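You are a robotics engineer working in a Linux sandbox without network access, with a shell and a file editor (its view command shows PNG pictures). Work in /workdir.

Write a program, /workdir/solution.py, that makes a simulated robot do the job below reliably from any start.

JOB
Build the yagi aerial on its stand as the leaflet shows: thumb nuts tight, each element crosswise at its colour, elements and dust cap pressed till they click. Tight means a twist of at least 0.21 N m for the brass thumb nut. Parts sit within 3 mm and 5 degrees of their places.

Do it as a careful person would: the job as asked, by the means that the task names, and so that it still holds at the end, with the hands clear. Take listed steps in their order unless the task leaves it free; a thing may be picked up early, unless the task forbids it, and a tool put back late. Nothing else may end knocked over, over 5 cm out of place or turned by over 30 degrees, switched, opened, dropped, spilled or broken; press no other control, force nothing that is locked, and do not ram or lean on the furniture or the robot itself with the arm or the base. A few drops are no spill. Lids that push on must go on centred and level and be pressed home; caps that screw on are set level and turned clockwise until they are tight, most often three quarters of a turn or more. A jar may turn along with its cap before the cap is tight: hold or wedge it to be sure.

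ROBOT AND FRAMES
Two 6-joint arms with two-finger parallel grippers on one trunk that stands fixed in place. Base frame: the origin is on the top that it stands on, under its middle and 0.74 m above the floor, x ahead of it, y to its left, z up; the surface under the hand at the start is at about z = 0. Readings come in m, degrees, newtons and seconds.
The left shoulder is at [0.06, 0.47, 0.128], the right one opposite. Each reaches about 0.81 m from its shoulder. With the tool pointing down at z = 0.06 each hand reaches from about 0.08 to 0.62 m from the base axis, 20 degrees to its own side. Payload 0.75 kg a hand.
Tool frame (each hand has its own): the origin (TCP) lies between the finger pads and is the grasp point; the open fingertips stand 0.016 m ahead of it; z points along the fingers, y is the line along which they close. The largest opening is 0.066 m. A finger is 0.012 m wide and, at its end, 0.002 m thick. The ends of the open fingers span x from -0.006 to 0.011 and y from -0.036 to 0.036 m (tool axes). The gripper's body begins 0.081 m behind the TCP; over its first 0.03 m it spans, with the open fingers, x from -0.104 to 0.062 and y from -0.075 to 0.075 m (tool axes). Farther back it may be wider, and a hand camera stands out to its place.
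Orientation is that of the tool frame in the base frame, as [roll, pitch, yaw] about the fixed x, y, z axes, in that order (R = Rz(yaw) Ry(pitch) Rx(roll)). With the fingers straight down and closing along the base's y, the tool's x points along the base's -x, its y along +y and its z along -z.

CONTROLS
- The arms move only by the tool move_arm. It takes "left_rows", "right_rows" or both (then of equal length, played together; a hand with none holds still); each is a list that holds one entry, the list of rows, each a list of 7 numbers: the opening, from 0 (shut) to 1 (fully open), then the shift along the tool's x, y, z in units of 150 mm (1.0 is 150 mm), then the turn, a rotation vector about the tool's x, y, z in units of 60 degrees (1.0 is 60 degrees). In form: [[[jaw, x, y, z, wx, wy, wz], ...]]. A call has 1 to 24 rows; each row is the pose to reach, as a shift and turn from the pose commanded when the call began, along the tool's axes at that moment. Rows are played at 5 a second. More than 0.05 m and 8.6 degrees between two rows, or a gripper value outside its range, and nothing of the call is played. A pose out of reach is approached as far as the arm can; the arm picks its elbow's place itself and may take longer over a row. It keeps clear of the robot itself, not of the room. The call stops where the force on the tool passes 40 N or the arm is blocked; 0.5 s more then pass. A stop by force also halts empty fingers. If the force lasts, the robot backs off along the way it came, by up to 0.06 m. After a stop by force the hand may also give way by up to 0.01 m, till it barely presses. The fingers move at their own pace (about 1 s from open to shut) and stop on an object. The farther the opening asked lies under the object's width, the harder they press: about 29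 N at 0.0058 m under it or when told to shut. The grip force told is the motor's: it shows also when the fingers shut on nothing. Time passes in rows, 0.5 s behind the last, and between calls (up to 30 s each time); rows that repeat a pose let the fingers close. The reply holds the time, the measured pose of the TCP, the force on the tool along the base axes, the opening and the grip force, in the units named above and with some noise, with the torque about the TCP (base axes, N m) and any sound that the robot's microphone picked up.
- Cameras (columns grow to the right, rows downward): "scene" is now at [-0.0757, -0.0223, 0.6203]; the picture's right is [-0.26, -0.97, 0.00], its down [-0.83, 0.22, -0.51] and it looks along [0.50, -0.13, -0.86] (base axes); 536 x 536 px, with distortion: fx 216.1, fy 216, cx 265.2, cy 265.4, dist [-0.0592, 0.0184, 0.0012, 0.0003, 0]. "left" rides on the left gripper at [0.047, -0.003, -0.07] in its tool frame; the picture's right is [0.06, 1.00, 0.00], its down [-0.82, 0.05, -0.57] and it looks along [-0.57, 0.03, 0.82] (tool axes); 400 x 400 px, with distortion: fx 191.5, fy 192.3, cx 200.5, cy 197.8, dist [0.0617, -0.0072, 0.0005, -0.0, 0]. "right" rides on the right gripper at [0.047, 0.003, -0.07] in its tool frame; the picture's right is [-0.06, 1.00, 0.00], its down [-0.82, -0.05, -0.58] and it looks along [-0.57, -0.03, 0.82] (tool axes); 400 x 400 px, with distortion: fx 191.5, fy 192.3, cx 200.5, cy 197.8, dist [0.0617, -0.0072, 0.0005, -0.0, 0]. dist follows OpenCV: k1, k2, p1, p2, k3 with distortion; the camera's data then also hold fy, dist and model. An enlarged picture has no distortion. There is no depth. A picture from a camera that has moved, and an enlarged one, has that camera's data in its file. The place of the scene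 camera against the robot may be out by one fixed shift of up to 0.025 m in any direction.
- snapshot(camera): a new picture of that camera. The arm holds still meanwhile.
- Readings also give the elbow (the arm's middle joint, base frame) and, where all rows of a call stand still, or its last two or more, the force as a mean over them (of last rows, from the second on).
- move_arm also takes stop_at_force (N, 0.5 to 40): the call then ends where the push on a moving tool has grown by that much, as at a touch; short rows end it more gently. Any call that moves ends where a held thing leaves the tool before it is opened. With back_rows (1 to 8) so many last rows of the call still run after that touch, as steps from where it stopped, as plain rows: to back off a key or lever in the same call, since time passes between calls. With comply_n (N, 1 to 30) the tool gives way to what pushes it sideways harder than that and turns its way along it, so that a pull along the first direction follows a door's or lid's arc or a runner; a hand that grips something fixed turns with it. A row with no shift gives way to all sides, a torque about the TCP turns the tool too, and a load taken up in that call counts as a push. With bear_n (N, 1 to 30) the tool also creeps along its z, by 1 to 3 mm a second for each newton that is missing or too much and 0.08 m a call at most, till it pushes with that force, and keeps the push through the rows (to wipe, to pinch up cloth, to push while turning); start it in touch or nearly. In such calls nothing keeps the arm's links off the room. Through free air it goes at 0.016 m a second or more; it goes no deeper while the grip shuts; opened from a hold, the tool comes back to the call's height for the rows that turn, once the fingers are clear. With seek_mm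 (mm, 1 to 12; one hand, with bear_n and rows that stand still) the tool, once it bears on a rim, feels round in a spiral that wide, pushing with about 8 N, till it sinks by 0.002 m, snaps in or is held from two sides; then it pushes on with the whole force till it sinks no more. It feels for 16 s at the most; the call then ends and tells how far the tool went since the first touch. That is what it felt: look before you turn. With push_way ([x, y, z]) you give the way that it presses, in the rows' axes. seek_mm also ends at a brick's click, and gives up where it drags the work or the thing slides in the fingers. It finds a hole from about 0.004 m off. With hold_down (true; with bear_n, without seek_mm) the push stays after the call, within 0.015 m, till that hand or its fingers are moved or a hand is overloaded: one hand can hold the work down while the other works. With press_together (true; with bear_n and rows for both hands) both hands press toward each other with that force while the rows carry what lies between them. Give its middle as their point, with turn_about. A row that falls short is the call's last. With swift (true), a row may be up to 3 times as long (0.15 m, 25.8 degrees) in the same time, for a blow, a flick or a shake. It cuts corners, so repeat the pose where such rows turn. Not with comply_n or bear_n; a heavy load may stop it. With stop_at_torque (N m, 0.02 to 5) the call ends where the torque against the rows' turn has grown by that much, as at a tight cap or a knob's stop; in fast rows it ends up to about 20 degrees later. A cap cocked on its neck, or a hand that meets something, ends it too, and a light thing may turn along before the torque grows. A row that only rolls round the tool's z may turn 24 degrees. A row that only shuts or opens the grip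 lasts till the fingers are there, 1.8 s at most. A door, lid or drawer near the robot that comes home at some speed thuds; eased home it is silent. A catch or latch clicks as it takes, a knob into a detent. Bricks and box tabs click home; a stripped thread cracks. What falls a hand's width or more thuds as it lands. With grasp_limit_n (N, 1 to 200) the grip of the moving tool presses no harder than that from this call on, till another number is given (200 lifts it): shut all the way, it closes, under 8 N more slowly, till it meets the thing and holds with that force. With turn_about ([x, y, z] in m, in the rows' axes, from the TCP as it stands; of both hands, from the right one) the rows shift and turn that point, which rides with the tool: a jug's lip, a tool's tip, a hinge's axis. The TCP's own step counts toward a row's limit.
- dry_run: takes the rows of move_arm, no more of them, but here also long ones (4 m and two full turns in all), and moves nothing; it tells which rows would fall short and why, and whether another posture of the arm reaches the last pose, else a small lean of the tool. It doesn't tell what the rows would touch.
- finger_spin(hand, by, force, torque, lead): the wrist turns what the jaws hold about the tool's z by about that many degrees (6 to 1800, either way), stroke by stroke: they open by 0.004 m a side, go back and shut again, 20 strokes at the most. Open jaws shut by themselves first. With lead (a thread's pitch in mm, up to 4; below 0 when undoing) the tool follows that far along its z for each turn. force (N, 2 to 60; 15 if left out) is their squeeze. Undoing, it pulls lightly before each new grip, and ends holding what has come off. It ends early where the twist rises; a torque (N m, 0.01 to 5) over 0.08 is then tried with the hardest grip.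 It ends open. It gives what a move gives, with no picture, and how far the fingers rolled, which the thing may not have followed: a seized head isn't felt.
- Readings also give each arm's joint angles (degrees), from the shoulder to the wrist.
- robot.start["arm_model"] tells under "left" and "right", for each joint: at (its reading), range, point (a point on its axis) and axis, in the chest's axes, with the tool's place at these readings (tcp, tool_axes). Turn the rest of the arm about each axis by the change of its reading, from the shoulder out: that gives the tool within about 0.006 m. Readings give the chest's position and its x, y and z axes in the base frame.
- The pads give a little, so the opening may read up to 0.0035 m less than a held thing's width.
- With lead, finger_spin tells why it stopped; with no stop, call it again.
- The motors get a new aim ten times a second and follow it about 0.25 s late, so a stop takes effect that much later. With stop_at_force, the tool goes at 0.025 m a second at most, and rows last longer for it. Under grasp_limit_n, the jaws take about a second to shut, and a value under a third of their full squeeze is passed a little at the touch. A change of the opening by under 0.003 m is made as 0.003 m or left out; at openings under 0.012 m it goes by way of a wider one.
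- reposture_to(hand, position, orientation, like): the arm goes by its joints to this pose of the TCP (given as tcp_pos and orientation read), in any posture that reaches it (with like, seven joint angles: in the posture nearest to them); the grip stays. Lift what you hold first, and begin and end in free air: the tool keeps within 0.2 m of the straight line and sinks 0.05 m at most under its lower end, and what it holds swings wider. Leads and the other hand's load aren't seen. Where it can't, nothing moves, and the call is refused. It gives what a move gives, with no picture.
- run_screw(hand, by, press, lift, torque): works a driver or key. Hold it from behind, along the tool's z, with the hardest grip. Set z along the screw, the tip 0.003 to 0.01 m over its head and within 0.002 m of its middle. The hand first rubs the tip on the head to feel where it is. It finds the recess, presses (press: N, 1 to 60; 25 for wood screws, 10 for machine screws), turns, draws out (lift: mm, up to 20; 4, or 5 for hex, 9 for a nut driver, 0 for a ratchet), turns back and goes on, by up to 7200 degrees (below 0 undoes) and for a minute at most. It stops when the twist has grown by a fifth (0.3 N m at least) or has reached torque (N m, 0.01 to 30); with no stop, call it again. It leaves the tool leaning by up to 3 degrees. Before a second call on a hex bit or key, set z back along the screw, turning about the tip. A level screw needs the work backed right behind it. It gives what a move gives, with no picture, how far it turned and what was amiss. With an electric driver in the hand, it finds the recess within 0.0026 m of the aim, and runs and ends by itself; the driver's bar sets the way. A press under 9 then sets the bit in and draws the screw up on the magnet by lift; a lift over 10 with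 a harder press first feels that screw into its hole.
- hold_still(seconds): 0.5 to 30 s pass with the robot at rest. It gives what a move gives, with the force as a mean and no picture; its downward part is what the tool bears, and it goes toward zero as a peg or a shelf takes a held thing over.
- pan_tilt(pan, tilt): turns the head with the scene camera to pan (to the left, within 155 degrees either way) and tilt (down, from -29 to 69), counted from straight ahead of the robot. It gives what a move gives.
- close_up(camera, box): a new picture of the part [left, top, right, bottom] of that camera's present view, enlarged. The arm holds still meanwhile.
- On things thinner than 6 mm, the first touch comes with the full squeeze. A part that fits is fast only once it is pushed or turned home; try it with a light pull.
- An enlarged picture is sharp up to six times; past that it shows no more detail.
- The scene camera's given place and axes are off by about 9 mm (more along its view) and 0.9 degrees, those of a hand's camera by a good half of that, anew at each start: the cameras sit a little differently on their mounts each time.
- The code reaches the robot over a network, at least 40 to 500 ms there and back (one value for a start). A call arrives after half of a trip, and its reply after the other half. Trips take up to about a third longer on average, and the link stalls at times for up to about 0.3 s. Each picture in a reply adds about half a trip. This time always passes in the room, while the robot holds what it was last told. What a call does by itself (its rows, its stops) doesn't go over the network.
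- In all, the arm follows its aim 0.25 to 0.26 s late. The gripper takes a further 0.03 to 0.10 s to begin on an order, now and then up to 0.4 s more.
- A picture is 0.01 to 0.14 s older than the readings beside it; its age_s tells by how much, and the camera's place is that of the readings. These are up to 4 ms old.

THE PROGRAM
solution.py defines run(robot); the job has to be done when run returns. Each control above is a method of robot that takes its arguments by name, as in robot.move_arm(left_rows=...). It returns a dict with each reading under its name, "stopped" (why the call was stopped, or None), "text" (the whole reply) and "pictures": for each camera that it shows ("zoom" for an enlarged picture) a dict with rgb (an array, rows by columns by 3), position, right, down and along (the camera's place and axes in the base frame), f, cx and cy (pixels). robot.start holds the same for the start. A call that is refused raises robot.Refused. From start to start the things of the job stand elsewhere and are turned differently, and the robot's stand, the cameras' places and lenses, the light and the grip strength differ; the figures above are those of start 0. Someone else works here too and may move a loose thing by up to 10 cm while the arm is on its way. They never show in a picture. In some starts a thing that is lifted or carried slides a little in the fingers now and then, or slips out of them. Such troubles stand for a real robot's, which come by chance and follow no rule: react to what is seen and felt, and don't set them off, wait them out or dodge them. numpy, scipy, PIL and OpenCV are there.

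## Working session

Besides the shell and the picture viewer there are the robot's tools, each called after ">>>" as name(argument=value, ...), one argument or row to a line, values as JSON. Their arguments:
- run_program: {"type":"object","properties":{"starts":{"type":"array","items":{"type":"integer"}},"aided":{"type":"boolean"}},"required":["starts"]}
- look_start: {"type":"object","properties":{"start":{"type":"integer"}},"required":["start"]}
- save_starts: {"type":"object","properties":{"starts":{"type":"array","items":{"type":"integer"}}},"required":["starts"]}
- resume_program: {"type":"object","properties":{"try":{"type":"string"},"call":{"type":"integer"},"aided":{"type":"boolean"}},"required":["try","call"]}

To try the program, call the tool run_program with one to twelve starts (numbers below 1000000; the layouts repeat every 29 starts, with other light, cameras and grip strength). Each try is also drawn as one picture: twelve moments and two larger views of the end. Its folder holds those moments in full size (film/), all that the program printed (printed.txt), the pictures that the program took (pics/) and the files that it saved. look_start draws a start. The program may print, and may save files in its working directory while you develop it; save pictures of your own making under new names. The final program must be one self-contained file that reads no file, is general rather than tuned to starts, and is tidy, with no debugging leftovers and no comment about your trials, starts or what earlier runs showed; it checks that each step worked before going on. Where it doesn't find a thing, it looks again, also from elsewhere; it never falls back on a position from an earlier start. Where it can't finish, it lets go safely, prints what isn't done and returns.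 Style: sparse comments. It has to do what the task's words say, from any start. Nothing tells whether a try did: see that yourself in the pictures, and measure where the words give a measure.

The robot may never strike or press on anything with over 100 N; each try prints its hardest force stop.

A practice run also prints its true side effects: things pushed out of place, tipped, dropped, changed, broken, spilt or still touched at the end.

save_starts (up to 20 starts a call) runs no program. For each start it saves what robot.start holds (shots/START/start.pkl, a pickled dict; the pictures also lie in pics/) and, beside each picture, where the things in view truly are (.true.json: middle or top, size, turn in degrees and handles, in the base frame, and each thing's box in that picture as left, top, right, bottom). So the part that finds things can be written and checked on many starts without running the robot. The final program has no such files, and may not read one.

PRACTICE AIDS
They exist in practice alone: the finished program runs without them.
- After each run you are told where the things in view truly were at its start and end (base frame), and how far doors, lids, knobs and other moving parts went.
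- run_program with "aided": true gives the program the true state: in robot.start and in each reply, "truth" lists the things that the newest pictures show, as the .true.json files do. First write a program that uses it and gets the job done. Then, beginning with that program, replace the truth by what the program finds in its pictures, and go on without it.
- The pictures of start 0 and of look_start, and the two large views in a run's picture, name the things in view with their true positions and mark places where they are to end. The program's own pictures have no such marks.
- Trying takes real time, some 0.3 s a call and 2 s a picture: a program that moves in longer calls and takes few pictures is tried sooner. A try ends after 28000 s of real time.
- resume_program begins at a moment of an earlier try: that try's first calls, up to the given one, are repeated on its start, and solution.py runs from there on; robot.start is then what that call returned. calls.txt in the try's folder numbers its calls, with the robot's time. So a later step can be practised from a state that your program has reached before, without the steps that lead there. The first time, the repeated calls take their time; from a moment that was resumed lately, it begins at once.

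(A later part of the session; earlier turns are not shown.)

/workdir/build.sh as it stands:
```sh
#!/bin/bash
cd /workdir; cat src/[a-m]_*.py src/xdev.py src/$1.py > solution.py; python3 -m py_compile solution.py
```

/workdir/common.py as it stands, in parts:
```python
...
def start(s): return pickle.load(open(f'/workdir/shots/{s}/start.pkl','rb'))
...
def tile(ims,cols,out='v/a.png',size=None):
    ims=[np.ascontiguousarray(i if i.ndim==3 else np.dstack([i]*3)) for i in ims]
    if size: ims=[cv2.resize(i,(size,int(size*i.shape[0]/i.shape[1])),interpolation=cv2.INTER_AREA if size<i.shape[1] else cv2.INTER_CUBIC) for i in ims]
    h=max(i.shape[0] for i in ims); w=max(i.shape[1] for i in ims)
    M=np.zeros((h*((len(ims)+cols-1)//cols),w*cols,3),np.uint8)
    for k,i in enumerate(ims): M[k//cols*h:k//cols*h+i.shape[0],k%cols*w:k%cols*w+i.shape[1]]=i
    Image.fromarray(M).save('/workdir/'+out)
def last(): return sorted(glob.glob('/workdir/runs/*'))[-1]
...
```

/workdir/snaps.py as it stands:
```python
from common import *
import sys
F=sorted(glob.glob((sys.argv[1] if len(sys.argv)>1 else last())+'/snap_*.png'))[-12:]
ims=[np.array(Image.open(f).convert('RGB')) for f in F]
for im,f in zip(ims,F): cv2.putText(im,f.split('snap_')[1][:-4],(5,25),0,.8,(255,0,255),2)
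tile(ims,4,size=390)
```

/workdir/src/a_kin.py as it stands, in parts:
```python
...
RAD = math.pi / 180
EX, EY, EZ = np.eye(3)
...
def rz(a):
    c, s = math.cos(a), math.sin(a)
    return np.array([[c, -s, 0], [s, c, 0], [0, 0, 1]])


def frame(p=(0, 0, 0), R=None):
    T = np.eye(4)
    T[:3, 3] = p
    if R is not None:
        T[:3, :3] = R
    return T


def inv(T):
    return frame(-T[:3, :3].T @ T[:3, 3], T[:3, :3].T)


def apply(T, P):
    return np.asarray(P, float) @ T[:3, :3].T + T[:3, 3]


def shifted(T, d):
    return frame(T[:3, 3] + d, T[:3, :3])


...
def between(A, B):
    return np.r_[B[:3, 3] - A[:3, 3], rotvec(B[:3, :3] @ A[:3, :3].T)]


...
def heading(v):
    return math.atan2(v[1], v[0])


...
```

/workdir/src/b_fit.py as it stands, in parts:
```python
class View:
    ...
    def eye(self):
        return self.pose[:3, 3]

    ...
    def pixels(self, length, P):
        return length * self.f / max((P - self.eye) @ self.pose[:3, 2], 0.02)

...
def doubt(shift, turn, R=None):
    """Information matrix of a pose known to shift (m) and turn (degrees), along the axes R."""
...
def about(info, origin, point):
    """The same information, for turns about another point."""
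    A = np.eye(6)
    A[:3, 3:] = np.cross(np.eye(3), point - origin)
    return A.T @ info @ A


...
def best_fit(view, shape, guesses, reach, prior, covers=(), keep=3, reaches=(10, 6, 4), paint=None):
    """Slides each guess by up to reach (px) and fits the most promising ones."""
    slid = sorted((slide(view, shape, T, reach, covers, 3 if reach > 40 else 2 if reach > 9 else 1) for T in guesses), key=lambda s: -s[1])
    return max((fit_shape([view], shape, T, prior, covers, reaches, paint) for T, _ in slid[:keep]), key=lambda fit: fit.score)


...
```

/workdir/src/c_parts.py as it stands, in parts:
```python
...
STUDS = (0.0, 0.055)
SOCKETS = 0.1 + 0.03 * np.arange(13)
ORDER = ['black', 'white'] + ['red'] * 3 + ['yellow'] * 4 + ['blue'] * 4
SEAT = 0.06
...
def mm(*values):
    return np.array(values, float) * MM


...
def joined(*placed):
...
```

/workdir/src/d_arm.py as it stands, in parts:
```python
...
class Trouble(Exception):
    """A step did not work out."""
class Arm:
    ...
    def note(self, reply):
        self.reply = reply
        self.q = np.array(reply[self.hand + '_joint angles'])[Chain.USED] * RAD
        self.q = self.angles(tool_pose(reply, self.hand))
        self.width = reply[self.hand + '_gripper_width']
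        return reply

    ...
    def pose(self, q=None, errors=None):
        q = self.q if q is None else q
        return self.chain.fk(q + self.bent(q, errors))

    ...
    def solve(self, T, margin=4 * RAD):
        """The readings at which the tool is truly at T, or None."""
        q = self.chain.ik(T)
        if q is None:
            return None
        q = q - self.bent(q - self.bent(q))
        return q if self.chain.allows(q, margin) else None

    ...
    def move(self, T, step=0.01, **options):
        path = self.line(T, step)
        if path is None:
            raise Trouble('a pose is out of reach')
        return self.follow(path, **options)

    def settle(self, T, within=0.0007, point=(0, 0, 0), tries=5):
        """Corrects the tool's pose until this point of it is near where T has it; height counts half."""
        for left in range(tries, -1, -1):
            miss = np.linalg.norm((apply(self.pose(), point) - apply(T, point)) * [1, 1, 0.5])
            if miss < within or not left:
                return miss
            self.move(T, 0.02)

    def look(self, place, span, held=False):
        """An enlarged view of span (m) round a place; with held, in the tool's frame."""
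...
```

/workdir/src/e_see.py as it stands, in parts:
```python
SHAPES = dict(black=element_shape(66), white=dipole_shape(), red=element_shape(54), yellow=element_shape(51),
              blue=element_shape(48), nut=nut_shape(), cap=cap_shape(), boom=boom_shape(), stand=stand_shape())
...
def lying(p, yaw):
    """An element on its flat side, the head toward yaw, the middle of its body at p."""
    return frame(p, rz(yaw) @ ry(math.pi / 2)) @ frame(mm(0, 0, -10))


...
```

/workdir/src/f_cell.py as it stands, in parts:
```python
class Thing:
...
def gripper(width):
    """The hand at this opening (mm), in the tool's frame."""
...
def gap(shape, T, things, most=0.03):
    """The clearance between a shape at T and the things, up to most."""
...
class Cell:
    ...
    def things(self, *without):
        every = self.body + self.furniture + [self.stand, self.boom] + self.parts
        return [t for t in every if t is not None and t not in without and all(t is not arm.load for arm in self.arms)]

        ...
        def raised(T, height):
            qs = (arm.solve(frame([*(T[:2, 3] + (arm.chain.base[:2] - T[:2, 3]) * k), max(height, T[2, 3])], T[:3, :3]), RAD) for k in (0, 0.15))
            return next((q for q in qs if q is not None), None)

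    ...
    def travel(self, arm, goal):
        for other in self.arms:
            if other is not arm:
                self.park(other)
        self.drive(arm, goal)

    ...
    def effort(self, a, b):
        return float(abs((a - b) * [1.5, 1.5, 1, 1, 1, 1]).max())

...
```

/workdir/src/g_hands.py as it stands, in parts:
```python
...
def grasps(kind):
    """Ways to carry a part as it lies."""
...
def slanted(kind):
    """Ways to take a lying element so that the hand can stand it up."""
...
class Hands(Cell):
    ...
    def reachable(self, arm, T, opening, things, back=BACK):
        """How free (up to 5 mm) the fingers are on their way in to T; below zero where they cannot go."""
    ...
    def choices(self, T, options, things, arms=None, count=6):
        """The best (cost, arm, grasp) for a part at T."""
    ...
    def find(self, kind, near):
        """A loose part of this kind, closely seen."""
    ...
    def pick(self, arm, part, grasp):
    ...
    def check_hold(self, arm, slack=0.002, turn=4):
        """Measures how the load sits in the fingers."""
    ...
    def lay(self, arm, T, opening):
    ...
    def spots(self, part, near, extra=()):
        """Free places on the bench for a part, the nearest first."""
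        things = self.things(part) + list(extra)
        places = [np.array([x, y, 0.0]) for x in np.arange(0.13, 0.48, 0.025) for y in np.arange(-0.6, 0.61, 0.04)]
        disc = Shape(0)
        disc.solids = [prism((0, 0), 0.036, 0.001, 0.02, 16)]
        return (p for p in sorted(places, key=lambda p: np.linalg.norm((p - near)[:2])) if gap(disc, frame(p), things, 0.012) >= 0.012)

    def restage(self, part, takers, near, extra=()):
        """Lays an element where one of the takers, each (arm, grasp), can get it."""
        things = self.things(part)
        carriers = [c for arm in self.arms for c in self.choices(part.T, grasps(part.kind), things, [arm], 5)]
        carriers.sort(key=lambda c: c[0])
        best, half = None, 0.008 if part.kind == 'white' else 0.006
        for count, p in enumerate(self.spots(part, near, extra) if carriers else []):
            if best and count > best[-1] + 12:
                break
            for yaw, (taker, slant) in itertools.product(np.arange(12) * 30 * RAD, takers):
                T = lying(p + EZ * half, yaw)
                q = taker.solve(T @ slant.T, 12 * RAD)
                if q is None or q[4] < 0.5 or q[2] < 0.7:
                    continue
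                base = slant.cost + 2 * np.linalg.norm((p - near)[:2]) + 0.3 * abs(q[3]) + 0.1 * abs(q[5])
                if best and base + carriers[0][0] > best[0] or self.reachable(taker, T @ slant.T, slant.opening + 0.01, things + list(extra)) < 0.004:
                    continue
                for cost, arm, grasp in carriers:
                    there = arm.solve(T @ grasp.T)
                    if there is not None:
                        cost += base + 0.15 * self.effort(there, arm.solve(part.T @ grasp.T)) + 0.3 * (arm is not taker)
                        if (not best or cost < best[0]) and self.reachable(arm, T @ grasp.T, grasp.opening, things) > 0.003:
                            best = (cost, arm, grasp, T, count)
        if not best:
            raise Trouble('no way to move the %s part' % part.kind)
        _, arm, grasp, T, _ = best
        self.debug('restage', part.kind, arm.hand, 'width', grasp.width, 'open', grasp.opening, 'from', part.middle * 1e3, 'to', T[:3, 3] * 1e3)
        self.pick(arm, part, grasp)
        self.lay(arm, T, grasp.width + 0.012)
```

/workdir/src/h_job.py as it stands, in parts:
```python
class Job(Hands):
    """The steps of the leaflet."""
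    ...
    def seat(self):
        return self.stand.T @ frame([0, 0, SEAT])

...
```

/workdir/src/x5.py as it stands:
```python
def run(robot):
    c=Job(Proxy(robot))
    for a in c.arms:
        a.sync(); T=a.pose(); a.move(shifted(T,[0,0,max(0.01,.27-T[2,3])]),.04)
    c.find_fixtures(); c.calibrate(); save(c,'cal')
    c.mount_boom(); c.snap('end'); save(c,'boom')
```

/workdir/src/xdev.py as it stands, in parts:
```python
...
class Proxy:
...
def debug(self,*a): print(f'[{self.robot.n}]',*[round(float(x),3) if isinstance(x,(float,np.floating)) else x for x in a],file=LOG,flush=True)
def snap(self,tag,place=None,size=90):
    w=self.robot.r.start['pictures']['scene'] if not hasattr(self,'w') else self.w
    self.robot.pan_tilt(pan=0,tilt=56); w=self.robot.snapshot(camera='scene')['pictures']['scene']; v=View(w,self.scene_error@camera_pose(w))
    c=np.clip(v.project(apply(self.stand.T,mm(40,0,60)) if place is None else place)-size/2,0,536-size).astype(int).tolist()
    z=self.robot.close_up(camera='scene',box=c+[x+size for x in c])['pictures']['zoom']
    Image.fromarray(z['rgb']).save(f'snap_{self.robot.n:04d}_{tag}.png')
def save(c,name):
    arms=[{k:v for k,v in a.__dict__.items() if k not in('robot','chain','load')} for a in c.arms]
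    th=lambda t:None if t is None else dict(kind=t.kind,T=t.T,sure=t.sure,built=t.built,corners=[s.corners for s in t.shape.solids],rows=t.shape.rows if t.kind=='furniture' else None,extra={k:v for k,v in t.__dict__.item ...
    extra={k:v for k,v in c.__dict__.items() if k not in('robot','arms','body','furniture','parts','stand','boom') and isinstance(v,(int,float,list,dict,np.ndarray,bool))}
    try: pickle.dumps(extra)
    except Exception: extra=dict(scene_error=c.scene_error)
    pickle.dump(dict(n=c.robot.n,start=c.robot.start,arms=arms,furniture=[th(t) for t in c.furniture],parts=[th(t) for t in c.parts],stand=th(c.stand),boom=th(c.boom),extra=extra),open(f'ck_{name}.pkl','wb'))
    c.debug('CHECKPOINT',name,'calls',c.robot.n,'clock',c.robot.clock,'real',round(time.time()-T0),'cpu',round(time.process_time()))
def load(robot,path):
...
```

View /workdir/v/a.png

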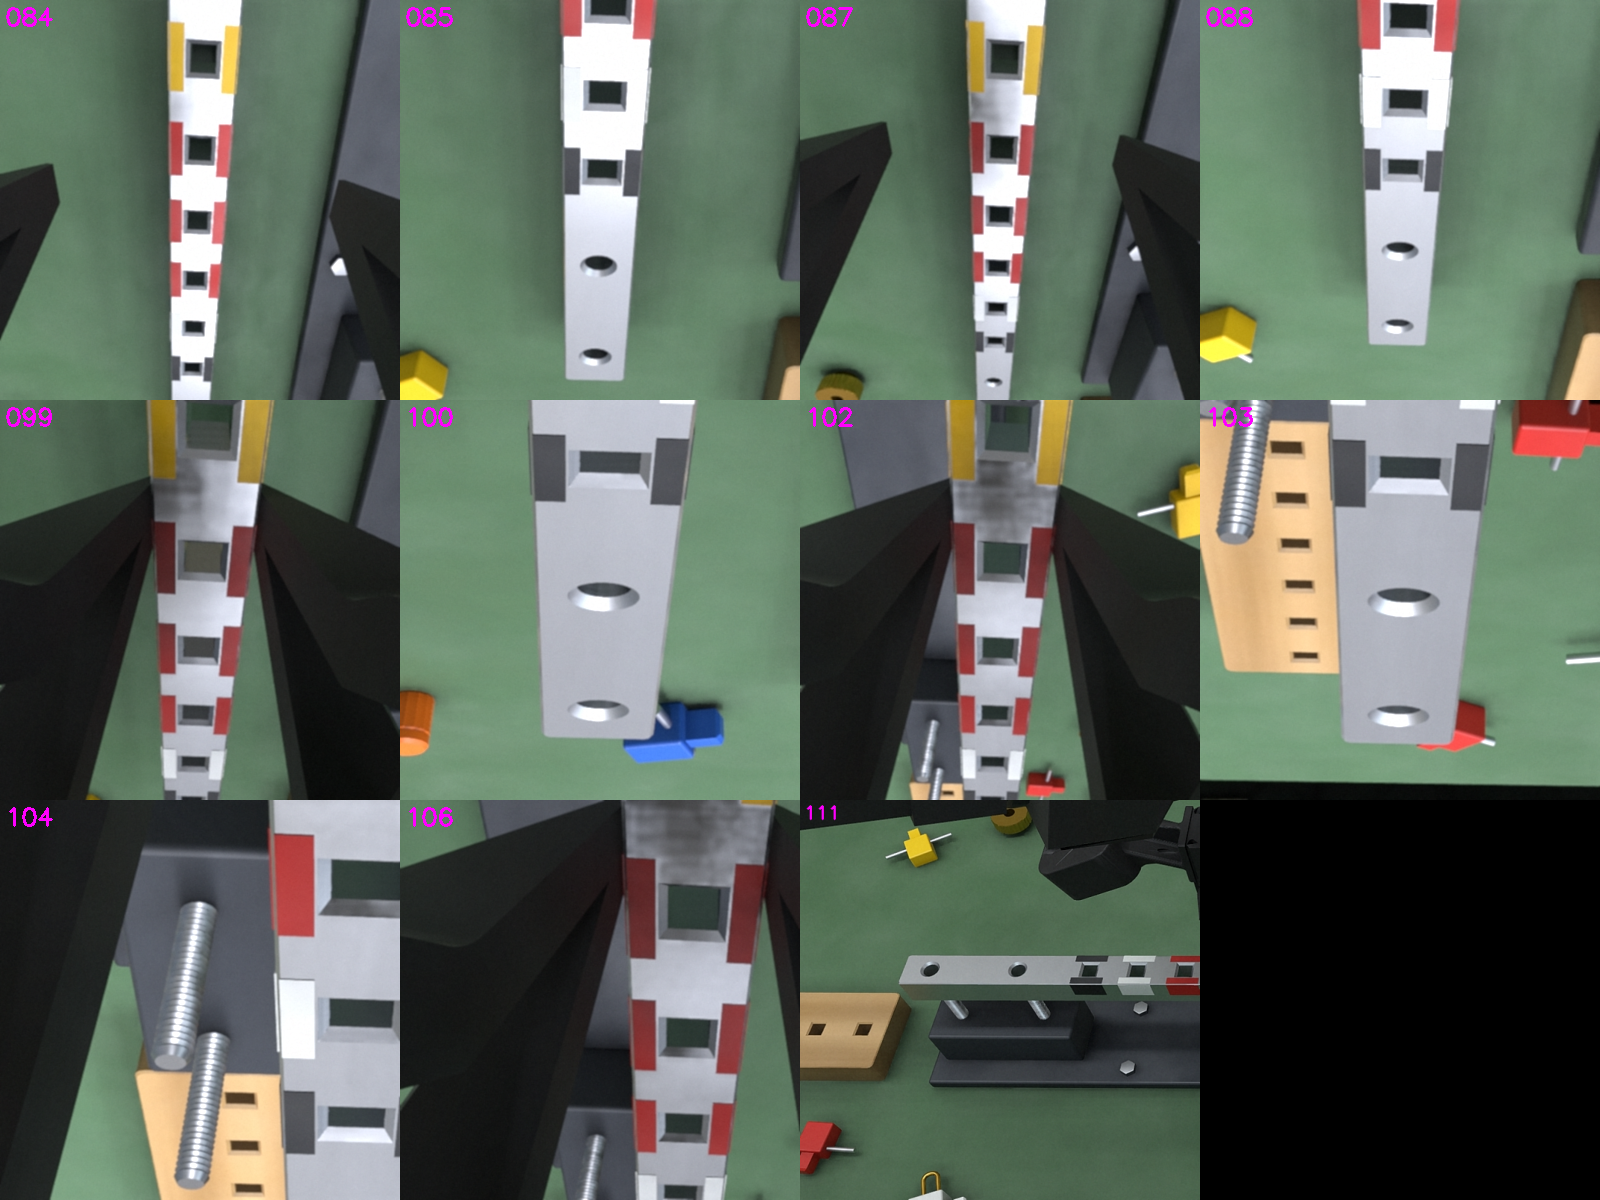

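```bash
cd /workdir && cat > t.py <<'E'
from dev import *
import json
print(open('shots/1/pics/000_scene.true.json').read()[:1500] if os.path.exists('shots/1/pics/000_scene.true.json') else os.listdir('shots/1'))
class R: pass
r=R(); r.start=start(1)
c=Job(r)
for y0 in (0.03,0.2,0.40):
    c.stand=Thing('stand',frame([.29,y0,0],rz(-math.pi/2))); c.boom=Thing('boom',c.seat()); c.boom.built=True; c.parts=[]
    for x in STUDS:
        c.parts.append(Thing('nut',c.seat()@frame([x,0,0])))
    print('stud y',y0)
    for k,kind in enumerate(ORDER):
        out=[]
        for arm in c.arms:
            for turn in (math.pi,0):
                for g in slanted(kind)[:1]:
                    T=c.seat()@frame([SOCKETS[k],0,0],rz(turn))@g.T
                    qs=[arm.solve(raised(T,h)) for h in (0,0.03)]
                    if all(q is not None for q in qs):
                        out.append((arm.hand,round(turn),(qs[0]/RAD).round().tolist(),round(1e3*gap(gripper(28),T,c.things()),1)))
        print(k,kind,round(y0-SOCKETS[k],2),out)
        c.parts.append(Thing(kind,c.seat()@frame([SOCKETS[k],0,0])))
E
python3 t.py
```

```text
{"time_s": 0.0, "things": [{"name": "aerial boom", "centre": [0.378, 0.154, 0.01], "size": [0.49, 0.022, 0.02], "yaw": -93.0, "tilt": 0, "foot_top_z": [0.0, 0.02], "box": [165, 265, 313, 296]}, {"name": "brass thumb nut", "centre": [0.59, 0.279, 0.008], "size": [0.03, 0.03, 0.015], "yaw": -62.0, "tilt": 0, "foot_top_z": [0.0, 0.015], "box": [213, 229, 220, 236]}, {"name": "brass thumb nut", "centre": [0.498, 0.361, 0.008], "size": [0.03, 0.03, 0.015], "yaw": -172.0, "tilt": 0, "foot_top_z": [0.0, 0.015], "box": [184, 244, 193, 251]}, {"name": "black reflector", "centre": [0.158, 0.598, 0.006], "size": [0.012, 0.066, 0.033], "yaw": -76.0, "tilt": 90, "foot_top_z":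 [0.0, 0.012], "box": [65, 313, 80, 333]}, {"name": "white dipole", "centre": [0.162, 0.323, 0.008], "size": [0.016, 0.06, 0.043], "yaw": -70.0, "tilt": 90, "foot_top_z": [0.0, 0.016], "box": [153, 326, 169, 346]}, {"name": "red director", "centre": [0.208, 0.415, 0.006], "size": [0.012, 0.054, 0.033], "yaw": 176.0, "tilt": 90, "foot_top_z": [0.0, 0.012], "box": [130, 310, 147, 323]}, {"name": "red director", "centre": [0.234, 0.693, 0.006], "size": [0.012, 0.054, 0.033], "yaw": 52.0, "tilt": 90, "foot_top_z": [0.0, 0.012], "box": [53, 292, 71, 303]}, {"name": "red director", "centre": [0.32, -0.168, 0.009], "size": [0.012, 0.054, 0.033], "yaw": 89.0, "tilt": 79, "foot_top_z": [-0.008, 0.026], "box": [331, 302, 344, 313]}, {"name": "yellow director", "centre": [0.47, 0.429, 0.006], "size": [0.012, 0.051, 0.033], "yaw"
stud y 0.03
0 black -0.07 [('left', 0, [59.0, 26.0, 95.0, 63.0, 27.0, -82.0], np.float64(1.0)), ('right', 3, [46.0, 10.0, 123.0, 79.0, 33.0, -109.0], np.float64(7.3))]
1 white -0.1 [('left', 0, [60.0, 30.0, 89.0, 57.0, 27.0, -74.0], np.float64(5.8)), ('right', 3, [41.0, 6.0, 128.0, 78.0, 36.0, -111.0], np.float64(10.1))]
2 red -0.13 [('left', 0, [62.0, 35.0, 80.0, 50.0, 28.0, -66.0], np.float64(1.1)), ('right', 3, [38.0, 3.0, 131.0, 78.0, 38.0, -115.0], np.float64(7.1))]
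3 red -0.16 [('left', 0, [64.0, 40.0, 70.0, 43.0, 30.0, -57.0], np.float64(3.3)), ('right', 3, [33.0, 1.0, 135.0, 77.0, 42.0, -118.0], np.float64(7.0)), ('right', 0, [64.0, 42.0, 68.0, -22.0, 116.0, 153.0], np.float64(3.3))]
4 red -0.19 [('left', 0, [65.0, 46.0, 59.0, 36.0, 33.0, -48.0], np.float64(-1.8)), ('right', 3, [27.0, -2.0, 138.0, 74.0, 45.0, -120.0], np.float64(6.9)), ('right', 0, [63.0, 36.0, 78.0, -22.0, 111.0, 153.0], np.float64(-1.8))]
5 yellow -0.22 [('left', 0, [66.0, 54.0, 44.0, 30.0, 38.0, -40.0], np.float64(-3.0)), ('right', 3, [21.0, -4.0, 140.0, 71.0, 49.0, -122.0], np.float64(7.0)), ('right', 0, [61.0, 32.0, 86.0, -23.0, 107.0, 153.0], np.float64(-3.0))]
6 yellow -0.25 [('right', 3, [14.0, -5.0, 142.0, 68.0, 53.0, -125.0], np.float64(7.2)), ('right', 0, [59.0, 27.0, 94.0, -24.0, 103.0, 153.0], np.float64(2.5))]
7 yellow -0.28 [('right', 3, [7.0, -6.0, 143.0, 64.0, 58.0, -127.0], np.float64(7.3)), ('right', 0, [57.0, 23.0, 101.0, -25.0, 100.0, 153.0], np.float64(2.5))]
8 yellow -0.31 [('right', 3, [-1.0, -6.0, 144.0, 60.0, 62.0, -130.0], np.float64(7.5)), ('right', 0, [55.0, 19.0, 107.0, -27.0, 97.0, 152.0], np.float64(2.5))]
9 blue -0.34 [('right', 3, [-8.0, -6.0, 143.0, 56.0, 67.0, -133.0], np.float64(7.7)), ('right', 0, [52.0, 16.0, 113.0, -28.0, 94.0, 151.0], np.float64(2.5))]
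10 blue -0.37 [('right', 3, [-15.0, -5.0, 142.0, 52.0, 71.0, -136.0], np.float64(7.7)), ('right', 0, [49.0, 12.0, 118.0, -30.0, 91.0, 150.0], np.float64(2.5))]
11 blue -0.4 [('right', 3, [-22.0, -3.0, 140.0, 48.0, 74.0, -139.0], np.float64(7.7)), ('right', 0, [45.0, 9.0, 123.0, -33.0, 88.0, 149.0], np.float64(2.5))]
12 blue -0.43 [('right', 3, [-28.0, -1.0, 137.0, 44.0, 78.0, -141.0], np.float64(7.7)), ('right', 0, [41.0, 6.0, 128.0, -35.0, 85.0, 147.0], np.float64(2.5))]
stud y 0.2
0 black 0.1 [('left', 0, [42.0, 6.0, 127.0, 79.0, 35.0, -112.0], np.float64(1.0)), ('right', 3, [61.0, 31.0, 88.0, 57.0, 27.0, -74.0], np.float64(7.3))]
1 white 0.07 [('left', 0, [45.0, 9.0, 123.0, 78.0, 33.0, -108.0], np.float64(5.8)), ('right', 3, [58.0, 26.0, 96.0, 63.0, 27.0, -82.0], np.float64(10.1))]
2 red 0.04 [('left', 0, [49.0, 13.0, 118.0, 78.0, 31.0, -105.0], np.float64(1.1)), ('right', 3, [56.0, 22.0, 102.0, 69.0, 27.0, -89.0], np.float64(7.1))]
3 red 0.01 [('left', 0, [52.0, 16.0, 112.0, 75.0, 29.0, -100.0], np.float64(3.3)), ('right', 3, [54.0, 19.0, 108.0, 73.0, 28.0, -96.0], np.float64(7.0))]
4 red -0.02 [('left', 0, [55.0, 20.0, 106.0, 72.0, 28.0, -94.0], np.float64(-1.8)), ('right', 3, [51.0, 15.0, 114.0, 76.0, 30.0, -101.0], np.float64(6.9))]
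5 yellow -0.05 [('left', 0, [57.0, 24.0, 100.0, 67.0, 27.0, -87.0], np.float64(-3.0)), ('right', 3, [48.0, 12.0, 119.0, 78.0, 31.0, -106.0], np.float64(7.0))]
6 yellow -0.08 [('left', 0, [59.0, 28.0, 93.0, 61.0, 27.0, -79.0], np.float64(2.5)), ('right', 3, [45.0, 8.0, 124.0, 79.0, 34.0, -110.0], np.float64(7.2))]
7 yellow -0.11 [('left', 0, [61.0, 32.0, 85.0, 55.0, 27.0, -71.0], np.float64(2.5)), ('right', 3, [41.0, 5.0, 129.0, 79.0, 36.0, -113.0], np.float64(7.3))]
8 yellow -0.14 [('left', 0, [63.0, 37.0, 77.0, 48.0, 28.0, -63.0], np.float64(2.5)), ('right', 3, [36.0, 3.0, 133.0, 78.0, 39.0, -116.0], np.float64(7.5))]
9 blue -0.17 [('left', 0, [64.0, 42.0, 67.0, 41.0, 30.0, -54.0], np.float64(2.5)), ('right', 3, [31.0, -0.0, 136.0, 76.0, 43.0, -118.0], np.float64(7.7)), ('right', 0, [64.0, 40.0, 72.0, -22.0, 114.0, 153.0], np.float64(2.5))]
10 blue -0.2 [('left', 0, [66.0, 49.0, 55.0, 34.0, 34.0, -46.0], np.float64(2.5)), ('right', 3, [25.0, -2.0, 139.0, 73.0, 46.0, -121.0], np.float64(7.7)), ('right', 0, [62.0, 35.0, 81.0, -22.0, 110.0, 153.0], np.float64(2.5))]
11 blue -0.23 [('left', 0, [67.0, 58.0, 37.0, 28.0, 41.0, -37.0], np.float64(2.5)), ('right', 3, [19.0, -4.0, 141.0, 70.0, 51.0, -123.0], np.float64(7.7)), ('right', 0, [60.0, 30.0, 89.0, -23.0, 106.0, 153.0], np.float64(2.5))]
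12 blue -0.26 [('right', 3, [12.0, -5.0, 143.0, 67.0, 55.0, -125.0], np.float64(7.7)), ('right', 0, [58.0, 26.0, 96.0, -24.0, 102.0, 153.0], np.float64(2.5))]
stud y 0.4
0 black 0.3 [('left', 3, [55.0, 21.0, 105.0, -26.0, 98.0, 152.0], np.float64(7.3)), ('left', 0, [2.0, -6.0, 144.0, 61.0, 61.0, -129.0], np.float64(1.0))]
1 white 0.27 [('left', 3, [58.0, 25.0, 98.0, -25.0, 102.0, 153.0], np.float64(10.1)), ('left', 0, [8.0, -6.0, 143.0, 64.0, 57.0, -126.0], np.float64(5.8))]
2 red 0.24 [('left', 3, [60.0, 29.0, 92.0, -24.0, 104.0, 153.0], np.float64(7.1)), ('left', 0, [16.0, -5.0, 142.0, 69.0, 52.0, -124.0], np.float64(1.1)), ('right', 3, [67.0, 62.0, 28.0, 25.0, 45.0, -33.0], np.float64(7.1))]
3 red 0.21 [('left', 3, [61.0, 33.0, 84.0, -23.0, 108.0, 153.0], np.float64(7.0)), ('left', 0, [23.0, -3.0, 140.0, 72.0, 48.0, -122.0], np.float64(3.3)), ('right', 3, [66.0, 51.0, 50.0, 32.0, 36.0, -43.0], np.float64(7.0))]
4 red 0.18 [('left', 3, [63.0, 38.0, 75.0, -22.0, 112.0, 153.0], np.float64(6.9)), ('left', 0, [29.0, -1.0, 137.0, 75.0, 44.0, -119.0], np.float64(-1.8)), ('right', 3, [65.0, 44.0, 63.0, 39.0, 32.0, -51.0], np.float64(6.9))]
5 yellow 0.15 [('left', 3, [65.0, 43.0, 65.0, -22.0, 117.0, 153.0], np.float64(7.0)), ('left', 0, [34.0, 2.0, 134.0, 77.0, 40.0, -117.0], np.float64(-3.0)), ('right', 3, [63.0, 39.0, 74.0, 46.0, 29.0, -60.0], np.float64(7.0))]
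6 yellow 0.12 [('left', 0, [39.0, 4.0, 130.0, 79.0, 37.0, -114.0], np.float64(2.5)), ('right', 3, [62.0, 34.0, 83.0, 52.0, 27.0, -68.0], np.float64(7.2))]
7 yellow 0.09 [('left', 0, [43.0, 7.0, 126.0, 79.0, 35.0, -111.0], np.float64(2.5)), ('right', 3, [60.0, 29.0, 91.0, 59.0, 27.0, -77.0], np.float64(7.3))]
8 yellow 0.06 [('left', 0, [47.0, 11.0, 121.0, 79.0, 32.0, -107.0], np.float64(2.5)), ('right', 3, [58.0, 25.0, 98.0, 65.0, 27.0, -84.0], np.float64(7.5))]
9 blue 0.03 [('left', 0, [50.0, 14.0, 116.0, 77.0, 30.0, -103.0], np.float64(2.5)), ('right', 3, [56.0, 21.0, 104.0, 70.0, 27.0, -92.0], np.float64(7.7))]
10 blue 0.0 [('left', 0, [53.0, 17.0, 110.0, 74.0, 29.0, -98.0], np.float64(2.5)), ('right', 3, [53.0, 17.0, 110.0, 74.0, 29.0, -98.0], np.float64(7.7))]
11 blue -0.03 [('left', 0, [56.0, 21.0, 104.0, 70.0, 27.0, -92.0], np.float64(2.5)), ('right', 3, [50.0, 14.0, 116.0, 77.0, 30.0, -103.0], np.float64(7.7))]
12 blue -0.06 [('left', 0, [58.0, 25.0, 98.0, 65.0, 27.0, -85.0], np.float64(2.5)), ('right', 3, [47.0, 11.0, 121.0, 79.0, 32.0, -107.0], np.float64(7.7))]
```

```bash
cd /workdir && python3 - <<'E'
s=open('src/g_hands.py').read()
a=s.index('    def restage(')
s=s[:a]+'''    def restage(self, part, takers, near, extra=()):
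        """Lays a part where one of the takers, each (arm, grasp), can get it."""
        things = self.things(part)
        carriers = [c for arm in self.arms for c in self.choices(part.T, grasps(part.kind), things, [arm], 5)]
        carriers.sort(key=lambda c: c[0])
        best, half = None, 0.008 if part.kind == 'white' else 0.006
        for count, p in enumerate(self.spots(part, near, extra) if carriers else []):
            if best and count > best[-1] + 12:
                break
            for yaw, (taker, slant) in itertools.product(np.arange(12) * 30 * RAD, takers):
                T = lying(p + EZ * half, yaw) if part.kind in ORDER else frame(p, rz(yaw))
                q = taker.solve(T @ slant.T, 12 * RAD)
                if q is None or q[4] < 0.5 or q[2] < 0.7:
                    continue
                base = slant.cost + 2 * np.linalg.norm((p - near)[:2]) + 0.3 * abs(q[3]) + 0.1 * abs(q[5])
                if best and base + carriers[0][0] > best[0] or self.reachable(taker, T @ slant.T, slant.opening + 0.01, things + list(extra)) < 0.004:
                    continue
                for cost, arm, grasp in carriers:
                    there = arm.solve(T @ grasp.T)
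                    if there is not None:
                        cost += base + 0.15 * self.effort(there, arm.solve(part.T @ grasp.T)) + 0.3 * (arm is not taker)
                        if (not best or cost < best[0]) and self.reachable(arm, T @ grasp.T, grasp.opening, things) > 0.003:
                            best = (cost, arm, grasp, T, count)
        if not best:
            raise Trouble('no way to move the %s part' % part.kind)
        _, arm, grasp, T, _ = best
        self.debug('restage', part.kind, arm.hand, 'width', grasp.width, 'open', grasp.opening, 'from', part.middle * 1e3, 'to', T[:3, 3] * 1e3)
        self.pick(arm, part, grasp)
        self.lay(arm, T, grasp.width + 0.012)

    def fetch(self, kind, takers, near):
        """Gets a part of this kind into the hand of one of the takers; returns that arm."""
        for moved in range(3):
            part = self.find(kind, near)
            things = self.things(part)
            direct = [c for arm in self.arms for c in self.choices(part.T, [g for a, g in takers if a is arm], things, [arm], 1)]
            cost, arm, grasp = min(direct, key=lambda c: c[0], default=(9, None, None))
            self.debug('fetch', kind, part.middle * 1e3, 'cost', cost)
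            if cost < 2.5 + 2 * moved:
                self.pick(arm, part, grasp)
                return arm
            self.restage(part, takers if kind in ORDER else [(a, g) for a, g in takers if g is grasps(kind)[0]], near)
        raise Trouble('the %s part is hard to get at' % kind)
'''
open('src/g_hands.py','w').write(s)

s=open('src/h_job.py').read()
s+='''
    def upright_poses(self, arm, home, hold, yaws):
        """(cost, pose) of a round part at home, for the headings of the camera at which the arm gets it there."""
        found, things = [], self.things()
        for yaw in yaws:
            T = home @ frame(R=rz(yaw * RAD - heading(-(inv(hold))[:3, 0])))
            qs = [arm.solve(raised(T, height) @ inv(hold), 6 * RAD) for height in (0, 0.04)]
            if all(q is not None and q[2] > 0.45 for q in qs):
                found.append((abs(qs[0][5]), T))
        return sorted(found, key=lambda f: f[0])

    def fasten(self, x):
        """Sets a thumb nut on the stud at x and tightens it."""
        home = self.seat() @ frame([x, 0, 0])
        vertical = [g for g in grasps('nut') if g.cost == 0]
        arms = [arm for arm in self.arms if self.upright_poses(arm, home, inv(vertical[0].T), (90, -90))]
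        arm = self.fetch('nut', [(arm, g) for arm in arms for g in vertical], home[:3, 3])
        nut = arm.load
        T = self.upright_poses(arm, home, arm.hold, (90, -90, 45, -45, 135, -135))[0][1]
        back = (T @ inv(arm.hold))[:3, 0]
        self.travel(arm, arm.solve(shifted(T, back * 0.028 + EZ * 0.028) @ inv(arm.hold), 0))
        self.check_hold(arm)
        view = arm.look(apply(home, mm(0, 0, 0)), 0.16)
        stand = self.site(arm, view, home)
        T = stand @ inv(self.stand.T) @ T
        arm.move(raised(T, 0.024) @ inv(arm.hold))
        arm.move(raised(T, 0.016) @ inv(arm.hold), 0.004)
        self.debug('   settle', arm.settle(raised(T, 0.016) @ inv(arm.hold), 0.0005, arm.hold[:3, 3], 8) * 1e3)
        self.snap('above')
        return arm, T

    def site(self, arm, view, home):
        """The stand's pose as this arm's readings have it near home."""
        shape = joined((SHAPES['stand'], np.eye(4)), (SHAPES['boom'], frame([0, 0, SEAT])))
        prior = about(doubt(0.002, 0.4), home[:3, 3], self.stand.T[:3, 3])
        covers = self.covers(arm, home[:3, 3], self.stand, self.boom)
        fit = best_fit(view, shape, [self.stand.T], view.pixels(0.004, home[:3, 3]), prior, covers, 1, (9, 6, 4, 3))
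        self.debug('   site', fit.score, (apply(fit.T @ inv(self.stand.T), home[:3, 3]) - home[:3, 3]) * 1e3, between(self.stand.T, fit.T)[3:] * 57)
        if fit.score < 0.45:
            raise Trouble('the boom is not made out')
        return fit.T
'''
open('src/h_job.py','w').write(s)
open('src/x6.py','w').write('''def run(robot):
    c=load(Proxy(robot),'/workdir/runs/017_start1/ck_boom.pkl')
    c.lost=[]
    arm,T=c.fasten(0.0)
    save(c,'nutabove')
    for h in (0.011,0.006,0.0):
        stop=arm.move(raised(T,h)@inv(arm.hold),0.002,stop_at_force=10)
        c.debug('down',h,stop,between(T,arm.pose()@arm.hold)*[1e3,1e3,1e3,57,57,57],arm.reply[arm.hand+'_wrist_force'])
        c.snap('down')
        if stop: break
    for k in range(3):
        r=arm.note(c.robot.finger_spin(hand=arm.hand,by=1800,force=15,torque=0.35,lead=1.25))
        c.debug(r['text'],r['stopped'],between(T,arm.pose()@arm.hold)*[1e3,1e3,1e3,57,57,57])
        c.snap('spin')
''')
E
./build.sh x6
```

```text
(no output)
```

>>> resume_program(
  try="017_start1",
  call=117,
  aided=true,
)

```text
start 1: the program crashed; ended at 200 s after 26 calls; force stops 0; side effects: yagi nut1 is still touched; picture: runs/018_start1/film.png
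truly, at the start (base frame, m): aerial boom middle [0.378, 0.154, 0.01], turned -93.0 degrees; brass thumb nut middle [0.59, 0.279, 0.008], turned -62.0 degrees; brass thumb nut middle [0.498, 0.361, 0.008], turned -172.0 degrees; black reflector middle [0.158, 0.598, 0.006], turned -76.0 degrees; white dipole middle [0.162, 0.323, 0.008], turned -70.0 degrees; red director middle [0.208, 0.415, 0.006], turned 176.0 degrees; red director middle [0.234, 0.693, 0.006], turned 52.0 degrees; red director middle [0.32, -0.168, 0.009], turned 89.0 degrees; yellow director middle [0.47, 0.429, 0.006], turned 30.0 degrees; yellow director middle [0.166, 0.137, 0.006], turned -71.0 degrees; yellow director middle [0.366, -0.38, 0.006], turned 125.0 degrees; yellow director middle [0.208, -0.182, 0.006], turned -28.0 degrees; blue director middle [0.371, 0.616, 0.006], turned -164.0 degrees; blue director middle [0.395, -0.193, 0.006], turned 93.0 degrees; blue director middle [0.195, -0.432, 0.006], turned 70.0 degrees; blue director middle [0.401, -0.291, 0.006], turned 29.0 degrees
truly, at the end (base frame, m): aerial boom middle [0.291, 0.101, 0.05], turned -90.0 degrees; brass thumb nut middle [0.59, 0.279, 0.008], turned -62.0 degrees; brass thumb nut middle [0.288, 0.33, 0.088], turned 53.0 degrees; black reflector middle [0.158, 0.598, 0.006], turned -76.0 degrees; white dipole middle [0.162, 0.323, 0.008], turned -70.0 degrees; red director middle [0.208, 0.415, 0.006], turned 176.0 degrees; red director middle [0.234, 0.693, 0.006], turned 52.0 degrees; red director middle [0.32, -0.168, 0.009], turned 89.0 degrees; yellow director middle [0.47, 0.429, 0.006], turned 30.0 degrees; yellow director middle [0.166, 0.137, 0.006], turned -71.0 degrees; yellow director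 middle [0.366, -0.38, 0.006], turned 125.0 degrees; yellow director middle [0.208, -0.182, 0.006], turned -28.0 degrees; blue director middle [0.371, 0.616, 0.006], turned -164.0 degrees; blue director middle [0.395, -0.193, 0.006], turned 93.0 degrees; blue director middle [0.195, -0.432, 0.006], turned 70.0 degrees; blue director middle [0.401, -0.291, 0.006], turned 29.0 degrees
Traceback (most recent call last):
  File "solution.py", line 1728, in run
    arm,T=c.fasten(0.0)
          ~~~~~~~~^^^^^
  File "solution.py", line 1670, in fasten
    self.snap('above')
    ~~~~~~~~~^^^^^^^^^
  File "solution.py", line 1701, in snap
    w=self.robot.r.start['pictures']['scene'] if not hasattr(self,'w') else self.w
      ~~~~~~~~~~~~~~~~~~~~~~~~~~~~~~^^^^^^^^^
KeyError: 'scene'
```

>>> resume_program(
  try="017_start1",
  call=117,
  aided=true,
)

```text
start 1: the program ran to its end; ended at 243 s after 46 calls; force stops 0; side effects: none; picture: runs/019_start1/film.png
truly, at the start (base frame, m): aerial boom middle [0.378, 0.154, 0.01], turned -93.0 degrees; brass thumb nut middle [0.59, 0.279, 0.008], turned -62.0 degrees; brass thumb nut middle [0.498, 0.361, 0.008], turned -172.0 degrees; black reflector middle [0.158, 0.598, 0.006], turned -76.0 degrees; white dipole middle [0.162, 0.323, 0.008], turned -70.0 degrees; red director middle [0.208, 0.415, 0.006], turned 176.0 degrees; red director middle [0.234, 0.693, 0.006], turned 52.0 degrees; red director middle [0.32, -0.168, 0.009], turned 89.0 degrees; yellow director middle [0.47, 0.429, 0.006], turned 30.0 degrees; yellow director middle [0.166, 0.137, 0.006], turned -71.0 degrees; yellow director middle [0.366, -0.38, 0.006], turned 125.0 degrees; yellow director middle [0.208, -0.182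, 0.006], turned -28.0 degrees; blue director middle [0.371, 0.616, 0.006], turned -164.0 degrees; blue director middle [0.395, -0.193, 0.006], turned 93.0 degrees; blue director middle [0.195, -0.432, 0.006], turned 70.0 degrees; blue director middle [0.401, -0.291, 0.006], turned 29.0 degrees
truly, at the end (base frame, m): aerial boom middle [0.291, 0.101, 0.05], turned -90.0 degrees; brass thumb nut middle [0.59, 0.279, 0.008], turned -62.0 degrees; brass thumb nut middle [0.357, 0.48, 0.008], turned -47.0 degrees; black reflector middle [0.158, 0.598, 0.006], turned -76.0 degrees; white dipole middle [0.162, 0.323, 0.008], turned -70.0 degrees; red director middle [0.208, 0.415, 0.006], turned 176.0 degrees; red director middle [0.234, 0.693, 0.006], turned 52.0 degrees; red director middle [0.32, -0.168, 0.009], turned 89.0 degrees; yellow director middle [0.47, 0.429, 0.006], turned 30.0 degrees; yellow director middle [0.166, 0.137, 0.006], turned -71.0 degrees; yellow director middle [0.366, -0.38, 0.006], turned 125.0 degrees; yellow director middle [0.208, -0.182, 0.006], turned -28.0 degrees; blue director middle [0.371, 0.616, 0.006], turned -164.0 degrees; blue director middle [0.395, -0.193, 0.006], turned 93.0 degrees; blue director middle [0.195, -0.432, 0.006], turned 70.0 degrees; blue director middle [0.401, -0.291, 0.006], turned 29.0 degrees
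```

```bash
cd /workdir && cut -c1-900 runs/019_start1/log.txt | grep -v "^right_\|^chest\|^head\|elbow\|joint angles"; python3 snaps.py
```

```text
[119] fetch nut [506.71 361.32   6.13] cost 0.046
[121] pick nut left score 0.713 shift [-0.63  0.15 -0.46  0.09 -0.02  0.03] low -2.063
[123] pick nut left score 0.712 shift [-0.16  0.29 -0.06  0.51 -0.07  0.17] low -1.993
[127]    at [ 0.1   0.69  0.04  0.07 -0.05  0.14] None
[128]    width 28.6 30.0
[130]    hold nut 0.732 [-1.98  0.69  1.61 -0.1  -4.55 -0.22]
[132]    hold nut 0.52 [-0.06 -0.01  0.39  0.19  0.41 -0.01]
[133]    site 0.737 [ 0.73 -0.83  0.9 ] [-0.12 -0.22  0.2 ]
[140]    settle 0.499
[143] CHECKPOINT nutabove calls 143 clock 198.3 real 31 cpu 1
[144] down 0.011 None [-0.16 -0.12 11.44 -0.12 -0.21 -0.19] [1.1, 0.5, 3.2]
[148] down 0.006 stopped in row 4 (left hand): the force on the tool changed by as much as was asked; the commanded pose now lies on the row's line, as far along as the tool got [-0.47 -0.5   8.67 -0.    0.08 -0.19] [-1.2, -0.2, -1.2]
[152] clock: 231.9
left_tcp_pos: [0.2879, 0.3322, 0.0894]
left_orientation: [178.0, -6.5, 179.3]
left_wrist_force: [2.6, -1.7, 0.8]
left_mean force: [2.61, -1.23, 0.99]
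left_torque: [0.11, 0.21, 0.05]
left_gripper_width: 0.0
left_finger_force: 18.6
fingers rolled: 140.0
strokes: 2
stopped: the grip shut on nothing the grip shut on nothing [-0.96  1.27  8.57  1.92 -1.98 39.75]
[156] clock: 236.5
left_tcp_pos: [0.2878, 0.3323, 0.0893]
left_orientation: [178.0, -6.5, 179.3]
left_wrist_force: [1.4, -1.6, 0.2]
left_mean force: [1.95, -1.2, 0.23]
left_torque: [0.05, 0.17, 0.0]
left_gripper_width: 0.0
left_finger_force: 18.5
fingers rolled: 0.0
strokes: 0
stopped: the jaws are shut, and hold nothing the jaws are shut, and hold nothing [-1.06  1.37  8.47  1.92 -1.98 39.75]
[160] clock: 241.1
left_tcp_pos: [0.2878, 0.3323, 0.0892]
left_orientation: [178.0, -6.5, 179.3]
left_wrist_force: [1.1, 0.2, 0.2]
left_mean force: [1.42, -0.66, 0.03]
left_torque: [0.03, 0.13, 0.0]
left_gripper_width: 0.0
left_finger_force: 18.8
fingers rolled: 0.0
strokes: 0
stopped: the jaws are shut, and hold nothing the jaws are shut, and hold nothing [-1.06  1.37  8.37  1.92 -1.98 39.75]
```

View /workdir/v/a.png

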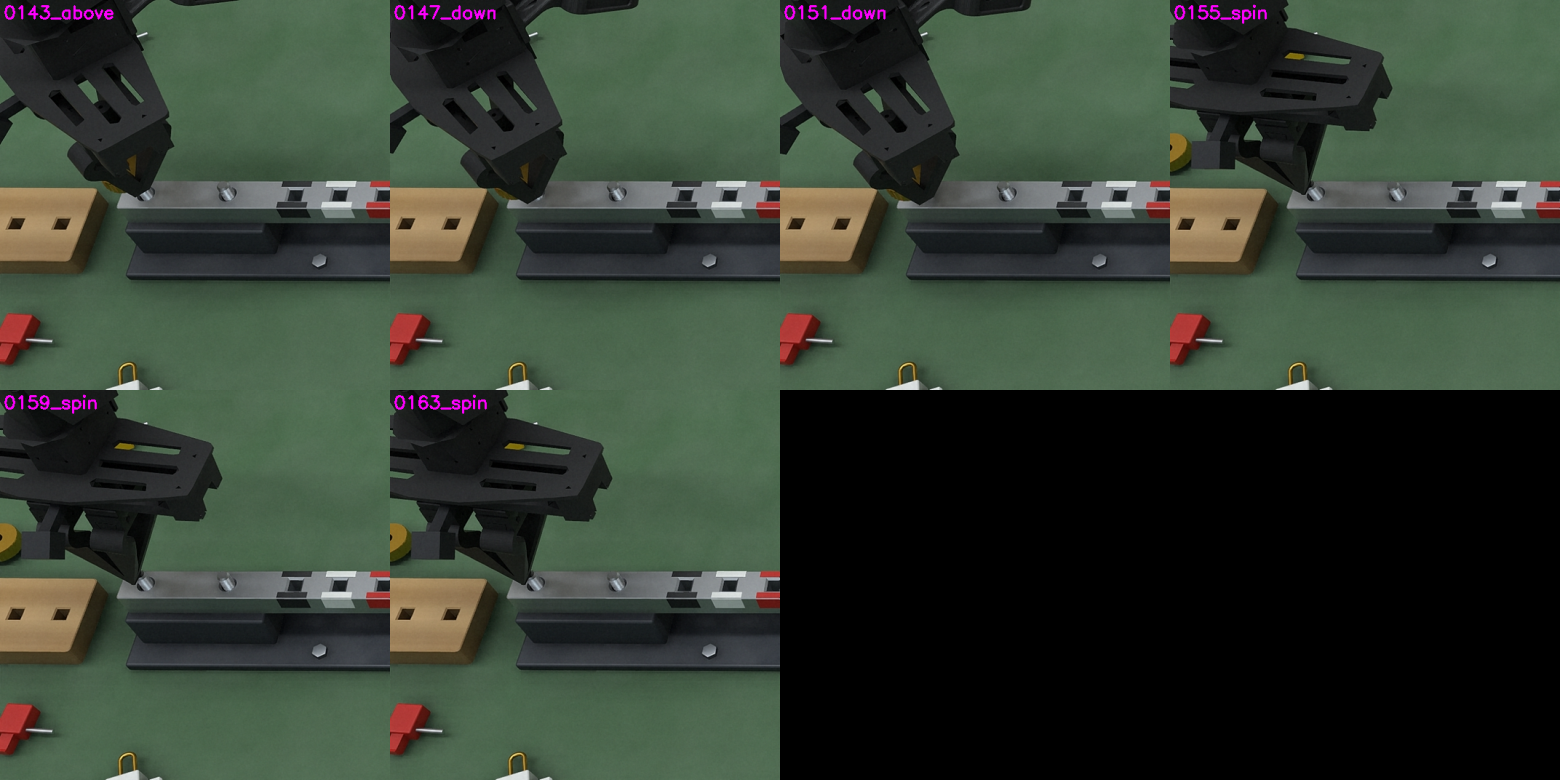

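```bash
cd /workdir && cat > pics.py <<'E'
from common import *
import sys
d=sys.argv[1] if len(sys.argv)>1 and '/' in sys.argv[1] else last()
a,b=[int(x) for x in sys.argv[-2:]]
F=[f for f in sorted(glob.glob(d+'/pics/*_zoom.png'),key=lambda f:int(f.split('/')[-1].split('_')[0])) if Image.open(f).size[0]==400][a:b]
ims=[np.array(Image.open(f).convert('RGB')) for f in F]
for im,f in zip(ims,F): cv2.putText(im,f.split('/')[-1][:4],(5,25),0,.8,(255,0,255),2)
tile(ims,4,size=400)
E
python3 pics.py 0 8
```

```text
(no output)
```

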